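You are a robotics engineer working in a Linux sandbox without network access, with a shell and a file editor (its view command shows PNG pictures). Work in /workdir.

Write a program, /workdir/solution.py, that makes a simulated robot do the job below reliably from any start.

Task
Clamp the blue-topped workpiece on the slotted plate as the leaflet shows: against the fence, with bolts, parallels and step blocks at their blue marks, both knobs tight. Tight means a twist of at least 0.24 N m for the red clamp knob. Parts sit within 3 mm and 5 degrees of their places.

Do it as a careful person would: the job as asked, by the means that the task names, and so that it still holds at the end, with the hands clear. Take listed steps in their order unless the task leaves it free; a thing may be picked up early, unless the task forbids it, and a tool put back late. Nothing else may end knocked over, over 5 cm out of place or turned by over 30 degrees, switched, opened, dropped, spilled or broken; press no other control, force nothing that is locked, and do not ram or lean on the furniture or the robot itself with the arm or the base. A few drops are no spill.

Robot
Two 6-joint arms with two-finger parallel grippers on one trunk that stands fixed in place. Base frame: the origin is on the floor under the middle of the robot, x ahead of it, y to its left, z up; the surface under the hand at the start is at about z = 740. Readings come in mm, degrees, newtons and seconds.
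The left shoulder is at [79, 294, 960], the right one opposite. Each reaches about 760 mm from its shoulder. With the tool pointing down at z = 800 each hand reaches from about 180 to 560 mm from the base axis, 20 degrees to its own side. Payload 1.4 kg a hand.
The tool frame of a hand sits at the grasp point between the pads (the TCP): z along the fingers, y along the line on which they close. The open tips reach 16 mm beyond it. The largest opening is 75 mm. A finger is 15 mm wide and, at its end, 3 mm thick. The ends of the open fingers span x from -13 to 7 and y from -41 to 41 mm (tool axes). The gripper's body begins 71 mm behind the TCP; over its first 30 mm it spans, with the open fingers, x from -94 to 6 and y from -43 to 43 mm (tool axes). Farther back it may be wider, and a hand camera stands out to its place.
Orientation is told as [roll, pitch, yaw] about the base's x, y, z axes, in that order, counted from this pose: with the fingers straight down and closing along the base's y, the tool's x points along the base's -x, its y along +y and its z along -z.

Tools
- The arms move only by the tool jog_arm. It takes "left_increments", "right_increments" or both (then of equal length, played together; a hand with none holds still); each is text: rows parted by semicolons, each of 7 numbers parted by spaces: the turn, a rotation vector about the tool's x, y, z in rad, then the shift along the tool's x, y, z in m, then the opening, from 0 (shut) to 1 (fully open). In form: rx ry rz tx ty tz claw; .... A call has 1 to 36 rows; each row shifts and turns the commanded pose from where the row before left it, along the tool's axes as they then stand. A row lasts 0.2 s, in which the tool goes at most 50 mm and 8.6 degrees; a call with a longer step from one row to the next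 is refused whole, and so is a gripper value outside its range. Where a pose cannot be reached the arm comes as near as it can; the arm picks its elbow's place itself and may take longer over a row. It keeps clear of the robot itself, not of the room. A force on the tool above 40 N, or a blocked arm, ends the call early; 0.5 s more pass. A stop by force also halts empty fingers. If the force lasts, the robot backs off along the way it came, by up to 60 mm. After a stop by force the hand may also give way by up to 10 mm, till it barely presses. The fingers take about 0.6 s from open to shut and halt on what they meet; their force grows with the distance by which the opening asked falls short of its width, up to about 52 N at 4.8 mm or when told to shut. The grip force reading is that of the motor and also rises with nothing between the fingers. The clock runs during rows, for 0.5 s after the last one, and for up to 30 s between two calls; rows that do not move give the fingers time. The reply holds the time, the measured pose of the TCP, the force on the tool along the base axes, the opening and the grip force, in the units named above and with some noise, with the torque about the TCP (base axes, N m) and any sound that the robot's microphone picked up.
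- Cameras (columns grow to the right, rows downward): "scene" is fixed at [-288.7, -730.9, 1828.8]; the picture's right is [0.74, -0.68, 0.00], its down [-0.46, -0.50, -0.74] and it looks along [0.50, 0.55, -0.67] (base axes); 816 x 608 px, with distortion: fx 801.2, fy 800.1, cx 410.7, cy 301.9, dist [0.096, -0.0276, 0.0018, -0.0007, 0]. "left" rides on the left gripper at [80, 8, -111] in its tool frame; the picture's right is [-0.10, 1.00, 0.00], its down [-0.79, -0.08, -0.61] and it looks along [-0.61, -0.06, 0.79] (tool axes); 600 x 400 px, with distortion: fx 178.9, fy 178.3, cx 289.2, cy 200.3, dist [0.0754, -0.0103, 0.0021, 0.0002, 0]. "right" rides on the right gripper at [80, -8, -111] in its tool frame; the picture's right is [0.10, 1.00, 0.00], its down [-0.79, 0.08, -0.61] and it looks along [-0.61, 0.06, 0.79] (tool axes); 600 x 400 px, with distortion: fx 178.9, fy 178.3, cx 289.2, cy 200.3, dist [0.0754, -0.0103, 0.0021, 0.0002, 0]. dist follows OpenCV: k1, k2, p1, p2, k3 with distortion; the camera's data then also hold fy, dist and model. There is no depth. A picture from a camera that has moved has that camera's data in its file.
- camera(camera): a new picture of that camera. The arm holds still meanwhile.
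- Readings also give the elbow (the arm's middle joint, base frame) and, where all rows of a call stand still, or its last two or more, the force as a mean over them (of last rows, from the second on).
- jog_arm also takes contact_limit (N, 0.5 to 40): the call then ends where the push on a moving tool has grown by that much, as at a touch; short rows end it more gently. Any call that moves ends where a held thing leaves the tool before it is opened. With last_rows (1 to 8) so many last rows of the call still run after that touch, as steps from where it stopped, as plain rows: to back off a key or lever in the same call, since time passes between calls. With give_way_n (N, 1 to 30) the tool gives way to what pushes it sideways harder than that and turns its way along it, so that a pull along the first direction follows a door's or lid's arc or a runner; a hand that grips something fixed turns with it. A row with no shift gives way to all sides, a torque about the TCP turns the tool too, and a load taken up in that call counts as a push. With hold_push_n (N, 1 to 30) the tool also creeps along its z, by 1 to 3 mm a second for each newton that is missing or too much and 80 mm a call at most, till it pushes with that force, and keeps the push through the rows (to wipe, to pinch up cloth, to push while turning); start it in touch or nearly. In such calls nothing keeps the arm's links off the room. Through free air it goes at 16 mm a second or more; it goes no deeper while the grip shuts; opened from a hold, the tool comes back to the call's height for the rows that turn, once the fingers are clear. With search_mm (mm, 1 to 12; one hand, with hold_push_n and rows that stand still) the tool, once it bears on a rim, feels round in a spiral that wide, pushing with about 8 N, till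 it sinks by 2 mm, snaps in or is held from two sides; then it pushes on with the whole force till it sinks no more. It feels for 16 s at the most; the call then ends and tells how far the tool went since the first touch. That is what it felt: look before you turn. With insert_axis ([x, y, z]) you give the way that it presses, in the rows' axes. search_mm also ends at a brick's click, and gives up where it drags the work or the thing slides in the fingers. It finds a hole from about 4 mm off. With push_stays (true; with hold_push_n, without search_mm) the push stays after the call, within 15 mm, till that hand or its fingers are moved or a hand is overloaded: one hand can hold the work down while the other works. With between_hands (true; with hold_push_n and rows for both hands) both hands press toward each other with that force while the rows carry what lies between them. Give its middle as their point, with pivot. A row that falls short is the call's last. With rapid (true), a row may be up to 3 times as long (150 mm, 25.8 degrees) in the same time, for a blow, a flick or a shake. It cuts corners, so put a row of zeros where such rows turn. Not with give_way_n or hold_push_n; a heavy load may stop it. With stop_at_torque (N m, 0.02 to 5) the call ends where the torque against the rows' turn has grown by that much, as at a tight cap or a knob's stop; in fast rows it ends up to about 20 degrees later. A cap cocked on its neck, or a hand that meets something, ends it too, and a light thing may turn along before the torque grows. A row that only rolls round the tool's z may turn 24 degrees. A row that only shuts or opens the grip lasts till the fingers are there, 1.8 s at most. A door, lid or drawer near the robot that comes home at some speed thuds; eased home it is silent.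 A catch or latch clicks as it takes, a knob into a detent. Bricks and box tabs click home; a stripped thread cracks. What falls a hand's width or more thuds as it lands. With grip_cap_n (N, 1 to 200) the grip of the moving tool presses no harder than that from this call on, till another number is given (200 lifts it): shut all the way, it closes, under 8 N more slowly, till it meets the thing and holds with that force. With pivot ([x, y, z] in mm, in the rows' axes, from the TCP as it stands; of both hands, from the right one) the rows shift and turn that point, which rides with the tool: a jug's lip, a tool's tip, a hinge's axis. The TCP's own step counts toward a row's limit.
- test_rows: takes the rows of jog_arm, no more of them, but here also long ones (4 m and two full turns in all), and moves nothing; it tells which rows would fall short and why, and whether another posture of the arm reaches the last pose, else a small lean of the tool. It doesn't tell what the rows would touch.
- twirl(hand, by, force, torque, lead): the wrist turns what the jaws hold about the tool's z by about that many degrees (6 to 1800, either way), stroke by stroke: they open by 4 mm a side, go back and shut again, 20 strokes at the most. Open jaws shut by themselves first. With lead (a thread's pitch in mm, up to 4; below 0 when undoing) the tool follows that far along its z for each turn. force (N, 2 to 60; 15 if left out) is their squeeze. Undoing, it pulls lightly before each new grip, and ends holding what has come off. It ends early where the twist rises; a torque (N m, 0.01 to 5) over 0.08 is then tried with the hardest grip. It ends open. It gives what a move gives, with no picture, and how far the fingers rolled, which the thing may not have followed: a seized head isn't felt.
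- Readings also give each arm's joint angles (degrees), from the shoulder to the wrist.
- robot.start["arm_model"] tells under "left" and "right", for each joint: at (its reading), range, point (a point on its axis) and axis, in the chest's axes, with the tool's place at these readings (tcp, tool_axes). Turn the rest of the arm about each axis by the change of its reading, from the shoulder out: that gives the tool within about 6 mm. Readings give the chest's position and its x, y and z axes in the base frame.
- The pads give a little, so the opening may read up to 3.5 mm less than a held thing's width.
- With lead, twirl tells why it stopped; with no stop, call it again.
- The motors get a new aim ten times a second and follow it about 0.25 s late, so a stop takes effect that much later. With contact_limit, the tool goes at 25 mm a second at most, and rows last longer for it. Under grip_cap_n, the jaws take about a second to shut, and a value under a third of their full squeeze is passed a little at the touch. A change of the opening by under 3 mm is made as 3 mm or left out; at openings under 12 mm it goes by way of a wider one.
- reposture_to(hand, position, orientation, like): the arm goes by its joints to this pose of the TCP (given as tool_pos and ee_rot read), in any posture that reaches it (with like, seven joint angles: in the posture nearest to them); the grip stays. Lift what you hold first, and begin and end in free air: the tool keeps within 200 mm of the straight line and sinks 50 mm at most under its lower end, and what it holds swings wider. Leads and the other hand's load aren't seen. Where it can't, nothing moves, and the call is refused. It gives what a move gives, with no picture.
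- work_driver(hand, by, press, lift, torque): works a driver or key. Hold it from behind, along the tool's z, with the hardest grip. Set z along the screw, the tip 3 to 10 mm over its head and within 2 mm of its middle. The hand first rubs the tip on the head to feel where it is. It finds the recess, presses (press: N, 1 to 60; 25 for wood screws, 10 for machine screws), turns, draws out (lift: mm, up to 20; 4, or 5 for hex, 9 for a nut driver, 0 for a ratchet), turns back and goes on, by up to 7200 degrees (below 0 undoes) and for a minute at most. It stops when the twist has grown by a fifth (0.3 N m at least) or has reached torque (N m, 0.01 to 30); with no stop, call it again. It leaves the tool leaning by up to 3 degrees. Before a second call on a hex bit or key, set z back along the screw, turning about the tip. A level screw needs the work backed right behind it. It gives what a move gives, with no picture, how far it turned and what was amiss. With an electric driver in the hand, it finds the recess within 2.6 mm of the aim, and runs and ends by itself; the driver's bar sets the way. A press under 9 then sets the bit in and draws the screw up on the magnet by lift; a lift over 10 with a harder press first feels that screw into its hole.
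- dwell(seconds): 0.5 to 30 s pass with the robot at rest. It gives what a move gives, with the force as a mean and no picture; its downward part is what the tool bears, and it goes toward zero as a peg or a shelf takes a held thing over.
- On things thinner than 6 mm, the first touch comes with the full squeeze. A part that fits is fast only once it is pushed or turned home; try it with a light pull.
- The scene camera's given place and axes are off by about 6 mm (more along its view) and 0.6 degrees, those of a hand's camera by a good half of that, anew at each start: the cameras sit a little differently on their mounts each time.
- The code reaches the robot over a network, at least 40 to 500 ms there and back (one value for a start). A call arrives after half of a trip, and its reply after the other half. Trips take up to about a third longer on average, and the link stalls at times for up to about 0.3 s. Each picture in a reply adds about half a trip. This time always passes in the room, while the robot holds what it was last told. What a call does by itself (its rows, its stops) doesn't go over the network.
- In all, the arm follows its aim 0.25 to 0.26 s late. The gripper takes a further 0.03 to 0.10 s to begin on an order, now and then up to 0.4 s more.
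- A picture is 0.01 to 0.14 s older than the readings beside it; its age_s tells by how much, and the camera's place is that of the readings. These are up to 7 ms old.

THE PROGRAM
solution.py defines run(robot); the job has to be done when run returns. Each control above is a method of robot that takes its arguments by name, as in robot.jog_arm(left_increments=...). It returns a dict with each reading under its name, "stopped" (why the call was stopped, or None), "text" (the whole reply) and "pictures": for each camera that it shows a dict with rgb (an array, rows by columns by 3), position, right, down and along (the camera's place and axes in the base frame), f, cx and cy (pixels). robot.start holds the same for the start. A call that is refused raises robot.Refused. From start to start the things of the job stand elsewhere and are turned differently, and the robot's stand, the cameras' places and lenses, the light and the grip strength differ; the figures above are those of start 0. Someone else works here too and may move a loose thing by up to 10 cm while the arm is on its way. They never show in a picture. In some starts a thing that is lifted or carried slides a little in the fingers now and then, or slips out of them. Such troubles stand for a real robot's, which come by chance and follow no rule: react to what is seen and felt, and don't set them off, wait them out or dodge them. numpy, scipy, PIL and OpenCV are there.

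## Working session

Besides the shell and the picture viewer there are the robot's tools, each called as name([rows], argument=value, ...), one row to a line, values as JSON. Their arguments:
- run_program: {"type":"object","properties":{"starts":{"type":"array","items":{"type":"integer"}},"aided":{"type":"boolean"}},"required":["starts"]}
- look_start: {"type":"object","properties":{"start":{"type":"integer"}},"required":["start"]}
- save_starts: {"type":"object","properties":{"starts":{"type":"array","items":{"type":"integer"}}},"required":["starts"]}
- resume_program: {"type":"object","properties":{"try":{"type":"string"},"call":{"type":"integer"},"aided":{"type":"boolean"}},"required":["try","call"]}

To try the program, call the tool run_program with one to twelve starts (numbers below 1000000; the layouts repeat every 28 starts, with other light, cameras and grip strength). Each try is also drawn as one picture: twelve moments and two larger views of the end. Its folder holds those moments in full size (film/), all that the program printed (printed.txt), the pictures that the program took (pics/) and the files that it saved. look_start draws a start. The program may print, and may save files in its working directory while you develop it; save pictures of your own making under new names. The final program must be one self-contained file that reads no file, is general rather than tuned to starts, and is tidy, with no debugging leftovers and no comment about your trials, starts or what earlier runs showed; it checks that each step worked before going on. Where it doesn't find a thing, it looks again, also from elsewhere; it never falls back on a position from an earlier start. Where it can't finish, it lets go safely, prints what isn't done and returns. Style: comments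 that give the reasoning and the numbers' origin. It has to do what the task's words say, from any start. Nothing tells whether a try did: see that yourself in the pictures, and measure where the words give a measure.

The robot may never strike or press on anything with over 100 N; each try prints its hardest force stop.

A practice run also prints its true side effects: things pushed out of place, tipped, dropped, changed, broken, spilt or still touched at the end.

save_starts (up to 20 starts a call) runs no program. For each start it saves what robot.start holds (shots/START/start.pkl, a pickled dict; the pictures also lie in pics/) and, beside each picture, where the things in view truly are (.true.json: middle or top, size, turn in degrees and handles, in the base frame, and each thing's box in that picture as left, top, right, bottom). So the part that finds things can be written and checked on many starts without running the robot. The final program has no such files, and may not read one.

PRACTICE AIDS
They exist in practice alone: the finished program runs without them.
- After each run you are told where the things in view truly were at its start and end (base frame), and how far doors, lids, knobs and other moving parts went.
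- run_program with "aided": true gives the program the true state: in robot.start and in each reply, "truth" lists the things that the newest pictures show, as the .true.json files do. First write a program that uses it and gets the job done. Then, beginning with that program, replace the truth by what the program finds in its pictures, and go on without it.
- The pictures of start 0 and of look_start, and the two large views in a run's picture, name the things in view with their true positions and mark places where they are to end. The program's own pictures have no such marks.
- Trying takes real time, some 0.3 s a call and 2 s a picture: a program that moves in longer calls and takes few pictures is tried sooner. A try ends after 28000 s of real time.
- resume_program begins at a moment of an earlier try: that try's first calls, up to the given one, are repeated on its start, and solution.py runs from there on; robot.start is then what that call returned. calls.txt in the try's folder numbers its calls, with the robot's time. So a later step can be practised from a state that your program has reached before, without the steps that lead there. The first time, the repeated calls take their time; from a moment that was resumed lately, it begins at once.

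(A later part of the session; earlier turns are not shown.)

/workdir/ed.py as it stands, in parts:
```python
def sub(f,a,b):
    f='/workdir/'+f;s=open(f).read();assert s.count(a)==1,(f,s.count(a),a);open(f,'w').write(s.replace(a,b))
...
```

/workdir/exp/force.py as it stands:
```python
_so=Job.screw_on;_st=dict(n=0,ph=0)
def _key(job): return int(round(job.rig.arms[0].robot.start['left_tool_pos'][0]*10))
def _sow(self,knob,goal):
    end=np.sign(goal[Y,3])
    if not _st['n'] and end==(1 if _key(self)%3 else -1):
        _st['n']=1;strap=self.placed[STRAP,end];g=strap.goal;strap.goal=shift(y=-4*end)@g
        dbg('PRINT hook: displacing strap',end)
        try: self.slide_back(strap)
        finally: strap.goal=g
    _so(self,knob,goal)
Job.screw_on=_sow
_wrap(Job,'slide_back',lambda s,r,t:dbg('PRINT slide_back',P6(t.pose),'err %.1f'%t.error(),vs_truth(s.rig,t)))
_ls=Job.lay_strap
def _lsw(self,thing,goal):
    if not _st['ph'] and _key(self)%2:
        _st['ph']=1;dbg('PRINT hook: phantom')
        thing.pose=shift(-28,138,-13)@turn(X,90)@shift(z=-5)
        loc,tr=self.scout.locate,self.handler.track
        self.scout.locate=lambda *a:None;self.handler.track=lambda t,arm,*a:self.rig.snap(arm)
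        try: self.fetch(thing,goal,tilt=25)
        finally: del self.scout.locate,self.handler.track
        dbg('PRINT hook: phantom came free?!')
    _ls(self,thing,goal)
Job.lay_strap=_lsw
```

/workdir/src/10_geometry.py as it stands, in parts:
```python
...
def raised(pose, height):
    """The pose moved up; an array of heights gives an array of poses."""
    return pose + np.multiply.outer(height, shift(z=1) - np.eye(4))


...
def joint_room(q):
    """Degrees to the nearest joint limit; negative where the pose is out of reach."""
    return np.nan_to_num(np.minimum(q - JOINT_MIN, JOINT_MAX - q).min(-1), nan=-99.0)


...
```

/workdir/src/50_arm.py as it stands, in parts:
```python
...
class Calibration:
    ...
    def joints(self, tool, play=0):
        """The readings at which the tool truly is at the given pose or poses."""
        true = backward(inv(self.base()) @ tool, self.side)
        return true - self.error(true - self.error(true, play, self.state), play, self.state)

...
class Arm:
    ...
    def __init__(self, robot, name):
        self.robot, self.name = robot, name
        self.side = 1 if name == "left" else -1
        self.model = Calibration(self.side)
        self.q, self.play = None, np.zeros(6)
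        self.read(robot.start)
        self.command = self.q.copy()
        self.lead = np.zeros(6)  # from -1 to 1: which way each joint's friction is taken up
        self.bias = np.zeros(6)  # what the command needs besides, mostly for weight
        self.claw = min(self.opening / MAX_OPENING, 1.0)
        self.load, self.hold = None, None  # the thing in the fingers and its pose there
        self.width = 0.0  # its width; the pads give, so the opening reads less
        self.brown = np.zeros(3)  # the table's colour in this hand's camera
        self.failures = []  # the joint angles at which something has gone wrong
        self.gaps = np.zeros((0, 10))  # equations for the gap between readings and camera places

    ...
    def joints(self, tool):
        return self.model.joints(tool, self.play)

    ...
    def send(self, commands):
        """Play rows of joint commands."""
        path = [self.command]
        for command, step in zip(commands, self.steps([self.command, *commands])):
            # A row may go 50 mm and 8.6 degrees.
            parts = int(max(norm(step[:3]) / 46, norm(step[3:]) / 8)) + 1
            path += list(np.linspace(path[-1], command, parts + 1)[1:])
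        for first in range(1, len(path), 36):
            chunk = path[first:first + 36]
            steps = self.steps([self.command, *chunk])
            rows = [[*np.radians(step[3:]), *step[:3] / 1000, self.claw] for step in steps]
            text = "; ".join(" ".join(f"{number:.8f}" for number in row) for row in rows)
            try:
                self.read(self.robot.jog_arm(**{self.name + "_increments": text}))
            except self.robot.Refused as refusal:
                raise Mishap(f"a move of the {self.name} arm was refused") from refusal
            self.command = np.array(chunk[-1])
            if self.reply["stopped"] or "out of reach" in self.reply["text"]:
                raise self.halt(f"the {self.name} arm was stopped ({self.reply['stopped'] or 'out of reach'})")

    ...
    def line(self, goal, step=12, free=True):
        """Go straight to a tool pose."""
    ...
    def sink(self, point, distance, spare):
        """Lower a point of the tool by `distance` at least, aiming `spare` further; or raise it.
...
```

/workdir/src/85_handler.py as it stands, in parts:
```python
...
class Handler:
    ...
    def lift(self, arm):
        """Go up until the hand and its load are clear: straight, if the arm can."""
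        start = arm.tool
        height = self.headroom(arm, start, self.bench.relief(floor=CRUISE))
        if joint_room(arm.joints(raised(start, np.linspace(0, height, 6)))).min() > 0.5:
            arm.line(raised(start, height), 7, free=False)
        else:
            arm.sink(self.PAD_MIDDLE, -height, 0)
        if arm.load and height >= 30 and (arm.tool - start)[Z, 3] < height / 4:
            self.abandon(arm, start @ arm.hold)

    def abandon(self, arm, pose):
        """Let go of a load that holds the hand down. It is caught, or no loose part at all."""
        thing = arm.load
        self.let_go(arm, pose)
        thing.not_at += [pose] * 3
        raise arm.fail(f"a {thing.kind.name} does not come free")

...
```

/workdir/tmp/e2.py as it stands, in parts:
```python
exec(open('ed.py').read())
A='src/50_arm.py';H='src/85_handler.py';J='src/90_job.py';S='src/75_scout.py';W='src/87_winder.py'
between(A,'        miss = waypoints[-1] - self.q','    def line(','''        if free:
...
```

```bash
cd /workdir && cat src/75_scout.py; cat exp/log.py | head -80; cat resume.py
```

```text
# ---------------------------------------------------------------- finding the parts

def in_slot(kind, pose):
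    """Whether a bolt's head is under the lips of the middle slot."""
    return (kind is BOLT and pose is not None and pose[Z, Z] > 0.95
            and (abs(pose[:3, 3] - [0, 0, SLOT_FLOOR]) < [8, LAND_END + 10, 6]).all())


def in_plate(kind, pose):
    """Whether a part would reach into the plate's metal, even if it was sighted 3 mm too low.
    Then what has been seen are the plate's own edges."""
    depth = PLATE.distance(apply(raised(pose, 3), kind.skin))
    return (depth < -2).mean() > 0.1 and not in_slot(kind, pose)


class Scout:
    """Finds the parts and keeps track of them."""

    # Table points that together show each arm's half of the bench; more for a second round.
    TOURS = [{1: [(-140, 40), (-130, 230), (0, 280), (185, 265), (140, 70)],
              -1: [(-140, -120), (-140, -310), (-20, -280), (110, -290), (100, -170)]},
             {1: [(-120, 140), (-60, 320), (60, 200), (100, 320), (230, 290), (120, 0)],
              -1: [(-120, -30), (-80, -220), (-100, -400), (30, -390), (30, -210), (190, -330),
                   (130, -90)]}]
    # True parts score 1.0 to 1.7 from close by and a little less from afar; chance gives up to 0.8.
    LIKELY, SURE, CLEAR = 0.65, 0.9, 1.1

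    def __init__(self, rig):
        self.rig, self.bench = rig, rig.bench
        self.latest = None  # the last view that was taken of the plate

    def tour(self, arm, number):
        return [view for x, y in self.TOURS[number % 2][arm.side]
                for view in self.rig.look(arm, (x, y, TABLE), 230, radius=90)]

    def survey(self):
        """Calibrate the arms and find the fixtures and the parts."""
        bench, views = self.bench, []
        for arm in self.rig.arms:
            self.rig.calibrate(arm)
            views += self.tour(arm, 0)
        bench.fixtures[LEAFLET] = find_leaflet(views)
        del bench.zones[LEAFLET_ZONE]
        board = find_board(views)
        if board.support > 0.3:
            bench.fixtures[BOARD] = board.pose
        # What is found masks its place for the rest, so the clearest sightings go first. Before
        # all come the bolts, whose shiny ends look like other parts lying behind them.
        self.assign(views, bench.missing(BOLT), self.SURE)
        self.assign(views, bench.missing(), self.CLEAR)
        self.assign(views, bench.missing(), self.LIKELY)
        if bench.missing():
            views += self.tour(self.rig.arms[1], 1) + self.tour(self.rig.arms[0], 1)
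            self.assign(views, bench.missing(), self.LIKELY)
        bench.chart(views)
        del bench.zones[TALL_ZONE]
        bench.begun = True

    def sightings(self, views, kind, centre, half, spots, but, expected=()):
        """Sightings round a point, scored also by where they lie; `but` are the things sought."""
        fixtures, others = self.bench.fixtures, self.bench.solids(but)
        seats = [fixtures[BOARD] @ place for place in BOARD_PLACES.get(kind, []) if BOARD in fixtures]
        seats = [pose for pose in seats if norm((kind.middle(pose) - centre)[:2]) < half]
        found = find(views, kind, self.bench.ground(centre, half), others, spots, expected, seats)
        found = [s for s in found if on_table(s.middle) and not in_plate(kind, s.pose)]
        missed = [pose for thing in but if thing.kind is kind for pose in thing.not_at]
        for s in found:
            s.score -= 0.2 * max(kind.matches(s.pose, missed) - 1, 0)
            # A piece of something bigger can look like a part; so can the leaflet's margin. But on
            # table that the survey found bare, what lies round a pale part is mostly its shadow.
            bare = self.bench.begun and not self.bench.in_litter(apply(s.pose, kind.skin))
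            weight = 0.2 if bare and kind.paint is not black else 0.8
            s.score -= weight * ramp(crowding(s.views, kind, s.pose, others), 0.25, 0.65)
            s.score -= 0.5 * (LEAFLET.distance(apply(inv(fixtures[LEAFLET]), s.middle[None]))[0] < 3)
        if kind is PARALLEL:
            found = [s for s in found if not on_plate(s.middle)]
            found += parallels_on_plate(views, centre, half, others, expected) if self.bench.begun else []
        found.sort(key=lambda s: -s.score)
        return [s for s in found if not any(
            t.overlaps(s) for t in self.bench.things if t.pose is not None and t not in but)]

    def assign(self, views, things, least, centre=np.zeros(3), half=500):
        """Give the things the best sightings round a point."""
        missing, seen = list(things), []
        if any(thing.kind is FENCE for thing in things):
            missing += [Thing(CAP), Thing(CAP)]
        kinds = dict.fromkeys(thing.kind for thing in missing)
        found = [s for kind in kinds for s in self.sightings(views, kind, centre, half, 11, things)]
        for sighting in found:
            # Far from the plate lie the other jobs' parts, some of which look much alike.
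            sighting.score -= max(norm(sighting.middle) - 400, 0) / 300
        for sighting in sorted(found, key=lambda s: -s.score):
            takers = [thing for thing in missing if thing.kind is sighting.kind]
            if takers and sighting.score > least and not any(t.overlaps(sighting) for t in seen):
                takers[0].pose = sighting.pose
                if sighting.score > self.CLEAR:
                    takers[0].last_known = sighting.pose
                missing.remove(takers[0])
                seen.append(takers[0])

    def views_of(self, point, distance, radius, count, avoid=()):
        """Views of a point from different sides, by the nearer arm if it can."""
        views = []
        for arm in sorted(self.rig.arms, key=lambda arm: norm(arm.shoulder - point)):
            while len(views) < count:
                more = self.rig.look(arm, point, distance, radius=radius, tilt=35, avoid=[*views, *avoid])
                if not more:
                    break
                views += more
        if not views:
            raise Mishap("neither arm can get a view of a part")
        return views

    def inspect(self, thing, sure, tried):
        """Look closely at where a thing should be, and renew its pose; None if it is not there.
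        The views are unlike those in `tried`, to which they are added."""
        kind, centre = thing.kind, thing.middle
        views = self.views_of(centre, 140, kind.solid.radius, 2, tried[-4:])
        tried += views
        expected = [thing.pose, thing.goal] if thing.near_goal() else [thing.pose]
        found = self.sightings(views, kind, centre, 35, 2, [thing], expected)
        # Where it is known to have been, less proof will do; it may lie against a dark background.
        known = [] if thing.last_known is None else [thing.last_known]
        found = [s for s in found if s.score + 0.2 * kind.matches(s.pose, known) > sure]
        # Its own shadow can score as well as a black part, so where it is expected comes first.
        best = max(found, default=None, key=lambda s: s.score + 0.4 * kind.matches(s.pose, expected[:1]))
        thing.pose = best and best.pose
        if thing.pose is not None and not thing.near_goal():
            self.ground(thing, views)
        for rival in (STRAP, BLOCK, CAP):
            if thing.pose is not None and rival.paint is kind.paint and rival is not kind:
                if any(s.score > best.score and thing.overlaps(s)
                       for s in self.sightings(views, rival, thing.middle, 25, 1, [thing])):
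                    thing.pose = None

    def ground(self, thing, views):
        """Pictures tell height only to 2 or 3 mm, so a part that near a support is set on it."""
        levels = np.array([TABLE, TABLE + 8, 0] + [TABLE + 17] * (thing.kind is WASHER))
        gaps = levels - thing.kind.solid.lowest(thing.pose)
        if abs(gaps).min() < 3.5:
            pose = raised(thing.pose, gaps[abs(gaps).argmin()])
            thing.pose = Fit(views, thing.kind.solid, pose, flat_doubt(pose, 2, 1, 0.1),
                             self.bench.solids([thing])).pose

    def review(self, things, sideways=1.5, height=0.15):
        """Measure built-in parts, whose height is known, from two sides; returns whether they
        all show as they should."""
        middle = np.mean([thing.middle for thing in things], 0)
        radius = max(norm(thing.middle - middle) + thing.kind.solid.radius for thing in things)
        views, sound = self.views_of(middle, max(130, 2.5 * radius), radius, 2), True
        for thing in things:
            near, far = (Fit(views, thing.kind.solid, thing.pose, flat_doubt(thing.pose, doubt, 2, height),
                             self.bench.solids([thing])) for doubt in (sideways, 4.5))
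            fit = far if far.merit > 1.2 * near.merit else near
            thing.pose = fit.pose
            sound &= fit.support > 0.3 or fit.count < 30  # a true fit has 0.4 to 0.8
        self.latest = views[-1]
        return sound

    def still_there(self, thing, closely):
        """Whether a built-in part is in its place. Mostly a glance at the latest view will do."""
        if not closely:
            fit = Fit([self.latest], thing.kind.solid, thing.pose, flat_doubt(thing.pose, 1, 1, 0.15),
                      self.bench.solids([thing]))
            if fit.support > 0.45 or fit.count < 20:
                return True
        return self.review([thing]) and thing.error() < 3

    def locate(self, thing):
        """Make sure of a thing's pose; if it has gone, search round its place and then all over."""
        known = thing.last_known
        last = thing.pose if known is None else known
        centre, tried = None if last is None else thing.kind.middle(last), []
        for attempt in range(6):
            if attempt == 1 and known is not None:
                thing.pose = known
            elif attempt in (2, 3) and last is not None:
                views = self.views_of(centre * [1, 1, 0] + [0, 0, TABLE], 120 + 50 * attempt, 90, 3)
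                self.assign(views, [thing], self.LIKELY, centre, 150)
            elif attempt > 1:
                views = [view for arm in self.rig.arms for view in self.tour(arm, attempt)]
                self.assign(views, [thing], self.LIKELY)
            if thing.pose is not None:
                self.inspect(thing, self.SURE - 0.035 * attempt, tried)
            if thing.pose is not None:
                break
        else:
            raise Mishap(f"a {thing.kind.name} was not found")
        # A block may have tumbled; of the two poses that look alike, it takes the lesser turn.
        if thing.kind is BLOCK and known is not None and norm((thing.middle - centre)[:2]) < 120:
            thing.pose = thing.last_known = min(thing.pose, thing.pose @ ON_BACK,
                                                key=lambda pose: norm(untwist(inv(known) @ pose)[3:]))
import pickle, builtins, time as _time, traceback, functools
_f=open('dbg.txt','w')
np.set_printoptions(precision=2,suppress=True,linewidth=220)
def dbg(*a): builtins.print(*a,file=_f,flush=True)
SNAPS=[];_n=[0];TRUTH={};CALLS=[0];NOW=[0.]
class Spy:
    """counts calls, keeps truth"""
    def __init__(s,r): s._r=r;s.start=r.start;s.Refused=r.Refused;s._note(r.start)
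    def _note(s,rep):
        NOW[0]=rep.get('time_s',NOW[0])
        if rep.get('truth'): TRUTH['last']=rep['truth']
        for t in rep.get('truth') or []: TRUTH[t['name'],tuple(t['centre'])]=t
    def __getattr__(s,n):
        if n.startswith('_'): raise AttributeError(n)
        f=getattr(s._r,n)
        def g(**kw):
            CALLS[0]+=1;rep=f(**kw);s._note(rep);return rep
        return g
_pic=Arm.picture
def _picture(self):
    _n[0]+=1;return _pic(self)
Arm.picture=_picture
_snap=Rig.snap;_PF=[None];_F=Fit.__init__
def _Fw(self,views,shape,*a,**k):
    _F(self,views,shape,*a,**k)
    if shape is PLATE_MARKS: _PF[0]=self
Fit.__init__=_Fw
def _snapw(self,arm,**kw):
    v=_snap(self,arm,**kw);v.n=_n[0];v.plate=_PF[0]
    SNAPS.append(dict(n=_n[0],call=CALLS[0],name=arm.name,pose=v.pose,tool=arm.tool,opening=arm.opening,base=arm.model.base(),q=arm.q,play=arm.play,locked=v.locked,hold=arm.hold,brown=arm.brown.copy(),load=arm.load and arm.load.kind.name,things=[(t.kind.name,t.pose) for t in self.bench.things],fixtures={n:self.bench.fixtures.get(s) for n,s in(('board',BOARD),('leaflet',LEAFLET))},truth=TRUTH.get('last')))
    dbg('    snap',_n[0],arm.name[0],'t=%.0f'%NOW[0],'plate n=%d s=%.2f'%(v.plate.count,v.plate.support),untwist(v.plate.pose).round(1) if v.locked else 'UNLOCKED')
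    return v
Rig.snap=_snapw
def dump(**kw): pickle.dump(dict(snaps=SNAPS,truth=[v for k,v in TRUTH.items() if k!='last'],**kw),open('log.pkl','wb'))
_send=Arm.send;_last=['']
_halt=Arm.halt
def _haltw(self,m):
    _last[0]=[l for l in self.reply['text'].split('\n') if not l.startswith(('left_','right_','time_s','chest')) and l.strip()];dbg('  !! HALT',m,self.q,_last[0]);return _halt(self,m)
Arm.halt=_haltw
def _sendw(self,commands,**kw):
    _from=self.command.copy()
    try: _send(self,commands,**kw)
    except Mishap as e: dbg('  !! MISHAP',e,self.q,'from',_from,'to',commands[-1],_last[0]);raise
    extra=[l for l in self.reply['text'].split('\n') if not l.startswith(('left_','right_','time_s','chest','left joints allow','right joints allow','stops so far')) and l.strip()]
    if extra or abs(self.q-commands[-1]).max()>4: dbg('  !! send',self.name,(self.q-commands[-1]),self.q,extra,self.reply[self.name+'_force'],'t=%.0f'%NOW[0])
Arm.send=_sendw
def P6(p): return 'None' if p is None else '(%.1f %.1f %.1f yaw %.1f tilt %.1f)'%(*p[:3,3],np.degrees(np.arctan2(p[1,0],p[0,0])),np.degrees(np.arccos(np.clip(p[2,2],-1,1))))
def vs_truth(rig,thing,pose=None):
    pose=thing.pose if pose is None else pose
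    if pose is None or 'last' not in TRUTH: return ''
    T=[t for t in true_things(TRUTH['last'],plate_origin(rig.arms[0].model.base())) if t.kind is thing.kind]
    if not T: return 'truth?'
    m=thing.kind.middle(pose);t=min(T,key=lambda t:norm(t.middle-m))
    return 'err %s yaw %.0f%s'%((m-t.middle).round(1),thing.kind.gap(t.pose,pose)[5],' T%d'%t.tilt if t.tilt else '')
_sightings=Scout.sightings
def _sightingsw(self,views,kind,*a,**k):
    S=_sightings(self,views,kind,*a,**k);dbg('   sightings',kind.name,[v.n for v in views][-3:],' | '.join('%.2f+%.2f %s'%(s.contrast,s.fit.support,s.middle.round()) for s in S[:4]));return S
Scout.sightings=_sightingsw
_inspect=Scout.inspect
def _inspectw(self,t,*a):
    _inspect(self,t,*a);dbg('  inspect',t.kind.name,P6(t.pose),vs_truth(self.rig,t),'cpu %.0f'%_time.process_time())
Scout.inspect=_inspectw
LOGQ=[]
def _wrap(cls,name,after,before=None):
    f=getattr(cls,name)
    def g(self,*a,**k):
        if before: before(self,*a,**k)
        r=f(self,*a,**k);after(self,r,*a,**k);return r
    setattr(cls,name,g)
_wrap(Arm,'send',lambda s,r,*a,**k:LOGQ.append((NOW[0],s.side,*s.command,*s.q,*s.reply[s.name+'_force'],*s.reply[s.name+'_wrist_torque'],s.opening,s.reply[s.name+'_gripper_force'],*s.bias,*s.lead)))
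SYNC=[]
_wrap(Arm,'synchronise',lambda s,r:SYNC.append((NOW[0],s.side,*s.command,*s._q0,*s.q)),lambda s:setattr(s,'_q0',s.q))
_c0=[0]
def _b(s,*a,**k): _c0[0]=CALLS[0]
_wrap(Arm,'settle',lambda s,r,goal,slack,point,*a,**k:dbg('     settle',CALLS[0]-_c0[0],s.miss(goal,point),a),_b)
_wrap(Arm,'grip',lambda s,r,o:dbg('     grip %.1f -> %.1f'%(o,s.opening)))
def _tb(s,t,*a,**k): s._p=t.pose
_wrap(Handler,'track',lambda s,r,t,*a:dbg('   track',t.kind.name,P6(t.pose),'moved',t.kind.gap(s._p,t.pose).round(1),vs_truth(s.rig,t)),_tb)
_S=Sighting.__init__
def _Sw(self,views,*a,**k):
# usage: resume.py RUN CHECKPOINT [dev files]  -> builds solution.py that goes on from there; prints the call number
import sys,pickle,subprocess
C=pickle.load(open(f'/workdir/runs/{sys.argv[1]}/check.pkl','rb'))
if sys.argv[2] not in C: sys.exit(list(C))
S=C[sys.argv[2]];open('/workdir/tmp/resume_state.py','w').write('RESUME=%r\n'%pickle.dumps(S))
subprocess.run(['python','build.py','exp/truth.py','exp/log.py',*sys.argv[3:],'tmp/resume_state.py']);print('call',S['call'])
```

```bash
cd /workdir && export OMP_NUM_THREADS=1 && python - <<'E'
from ed import *
sub('src/85_handler.py','''        if joint_room(arm.joints(raised(start, np.linspace(0, height, 6)))).min() > 0.5:
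            arm.line(raised(start, height), 7, free=False)
        else:
            arm.sink(self.PAD_MIDDLE, -height, 0)
        if arm.load and height >= 30 and (arm.tool - start)[Z, 3] < height / 4:
            self.abandon(arm, start @ arm.hold)
''','''        try:
            if joint_room(arm.joints(raised(start, np.linspace(0, height, 6)))).min() > 0.5:
                arm.line(raised(start, height), 7, free=False)
            else:
                arm.sink(self.PAD_MIDDLE, -height, 0)
        except Mishap:
            if not (arm.load and arm.overloaded):
                raise
        # Even under the heaviest part the soft arm rises by more than half of its command.
        if arm.load and (arm.overloaded or height >= 30 and (arm.tool - start)[Z, 3] < height / 4):
            self.abandon(arm, start @ arm.hold)
''')
sub('src/50_arm.py','''        self.failures = []  # the joint angles at which something has gone wrong
''','''        self.overloaded = False  # whether the force on the tool ended the last move
        self.failures = []  # the joint angles at which something has gone wrong
''')
sub('src/50_arm.py','''            self.command = np.array(chunk[-1])
''','''            self.command = np.array(chunk[-1])
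            self.overloaded = "force" in (self.reply["stopped"] or "")
''')
E
grep -n "stopped\"\]\|\.send(\|jog_arm" src/*.py | head -30; python resume.py 056_start392 strap-1 exp/force.py
```

```text
src/50_arm.py:186:                self.read(self.robot.jog_arm(**{self.name + "_increments": text}))
src/50_arm.py:190:            self.overloaded = "force" in (self.reply["stopped"] or "")
src/50_arm.py:191:            if self.reply["stopped"] or "out of reach" in self.reply["text"]:
src/50_arm.py:226:        self.send(commands + commands[-1:])
src/50_arm.py:282:            self.send([aim, aim])
src/50_arm.py:291:        self.send([self.q + self.bias])
src/50_arm.py:314:        self.send([*np.linspace(self.command, aim, int(abs(distance + spare) / 2) + 3)[1:], aim])
src/50_arm.py:317:                self.send([self.command + 0.3 * self.lead] * 2)
src/50_arm.py:322:        self.send([self.command] * 2)
call 635
```

resume_program(try="056_start392", call=635, aided=true)

```text
start 392: the program ran to its end; ended at 3431 s after 1126 calls; force stops 1, the hardest at 41 N; side effects: none; picture: runs/057_start392/film.png
truly, at the start (base frame, mm): stop fence middle [513.0, -127.0, 759.0], turned -157.0 degrees; blue-topped workpiece middle [262.0, 322.0, 750.0], turned 96.0 degrees; slot bolt middle [532.0, -225.0, 787.0], turned -93.0 degrees; short parallel middle [271.0, 242.0, 748.0], turned 72.0 degrees; tall step block middle [543.0, 125.0, 762.0], turned 83.0 degrees; strap clamp middle [409.0, 266.0, 745.0], turned -81.0 degrees; thick washer middle [382.0, -218.0, 759.0], turned -93.0 degrees; slot bolt middle [529.0, -293.0, 787.0], turned -93.0 degrees; short parallel middle [352.0, 281.0, 748.0], turned -173.0 degrees; tall step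 block middle [644.0, 345.0, 762.0], turned -131.0 degrees; strap clamp middle [538.0, 217.0, 745.0], turned -94.0 degrees; thick washer middle [379.0, -285.0, 759.0], turned -93.0 degrees; red clamp knob middle [253.0, -9.0, 750.0], turned -31.0 degrees; red clamp knob middle [317.0, -272.0, 758.0], turned 178.0 degrees; clamping kit board middle [421.0, -254.0, 752.0], turned -93.0 degrees; bearing cap middle [330.0, -355.0, 746.0], turned 0.0 degrees
truly, at the end (base frame, mm): stop fence middle [432.0, 40.0, 779.0], turned -90.0 degrees; blue-topped workpiece middle [400.0, 39.0, 796.0], turned 90.0 degrees; slot bolt middle [400.0, 84.0, 796.0], turned -95.0 degrees; short parallel middle [388.0, 21.0, 778.0], turned -90.0 degrees; tall step block middle [399.0, -38.0, 792.0], turned -90.0 degrees; strap clamp middle [400.0, 95.0, 811.0], turned 90.0 degrees; thick washer middle [400.0, -3.0, 818.0], turned -151.0 degrees; slot bolt middle [400.0, -2.0, 796.0], turned -95.0 degrees; short parallel middle [388.0, 59.0, 778.0], turned -90.0 degrees; tall step block middle [400.0, 118.0, 792.0], turned 91.0 degrees; strap clamp middle [400.0, -14.0, 811.0], turned -90.0 degrees; thick washer middle [400.0, 84.0, 818.0], turned 114.0 degrees; red clamp knob middle [400.0, -2.0, 830.0], turned -93.0 degrees; red clamp knob middle [400.0, 84.0, 830.0], turned 36.0 degrees; short gib strip middle [273.0, -486.0, 751.0], turned 0.0 degrees; long gib strip middle [323.0, -498.0, 751.0], turned 0.0 degrees
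The workpiece is clamped.
```

```bash
cd /workdir && grep -E "^PRINT|^Traceback|ABANDON" runs/057_start392/dbg.txt | cut -c1-170 | head -30; cat build.py
```

```text
PRINT hook: phantom
  ABANDON 50 rose 0.3 F [1.1, 0.1, -1.2]
PRINT Mishap: a strap does not come free. t=1282
PRINT hook: displacing strap 1.0
PRINT slide_back (-0.2 50.9 36.0 yaw 89.7 tilt 0.1) err 0.2 err [-0.2 -0.1 -0. ] yaw -0
PRINT Mishap: a strap has crept 4.7 mm off its place. t=3064
PRINT slide_back (-0.4 54.9 36.0 yaw 90.0 tilt 0.0) err 0.5 err [ 0.6 -0.1  0. ] yaw 0
PRINT The workpiece is clamped. t=3431
import sys,glob
src=''.join(open(f).read() for f in sorted(glob.glob('/workdir/src/*.py')))
for f in sys.argv[1:]: src+='\n\n'+open(f).read()
compile(src,'solution.py','exec')
open('/workdir/solution.py','w').write(src)
```

```bash
cd /workdir && export OMP_NUM_THREADS=1 && python build.py && cp solution.py tmp/final_v2.py && wc -l solution.py && grep -nEi "dbg|truth|pickle|open\(|debug|trial|TODO|start [0-9]|earlier run|hook" solution.py | head; python -m pyflakes solution.py 2>&1 | head; awk 'length>115' solution.py | wc -l; head -40 solution.py
```

```text
2863 solution.py
python3.13: No module named pyflakes
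0
"""Clamp the blue-topped workpiece on the slotted plate, step by step as the leaflet shows.

The arms are soft and their readings some degrees off, so everything is measured against the
plate: each picture of a hand's camera that shows it also refines that arm's calibration. Parts
are found by their colour and measured by laying the edges of a model on the pictures. Each is
seen just before it is gripped, while it is held and after it is let go; a step that goes wrong
raises a Mishap, the hands are emptied safely, and the step is tried again.
"""

import contextlib
import functools

import cv2
import numpy as np
from scipy.spatial import ConvexHull
from scipy.spatial.transform import Rotation

# ---------------------------------------------------------------- rigid motions
# A pose is a 4 x 4 matrix; lengths are in mm and angles in degrees throughout.

X, Y, Z = 0, 1, 2


def shift(x=0.0, y=0.0, z=0.0):
    pose = np.eye(4)
    pose[:3, 3] = x, y, z
    return pose


def turn(axis, degrees):
    """Rotation about a coordinate axis; an array of angles gives an array of poses."""
    a = np.radians(degrees)
    pose = np.zeros(np.shape(a) + (4, 4)) + np.eye(4)
    i, j = (axis + 1) % 3, (axis + 2) % 3
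    pose[..., i, i] = pose[..., j, j] = np.cos(a)
    pose[..., j, i], pose[..., i, j] = np.sin(a), -np.sin(a)
    return pose


def about(point, motion):
```

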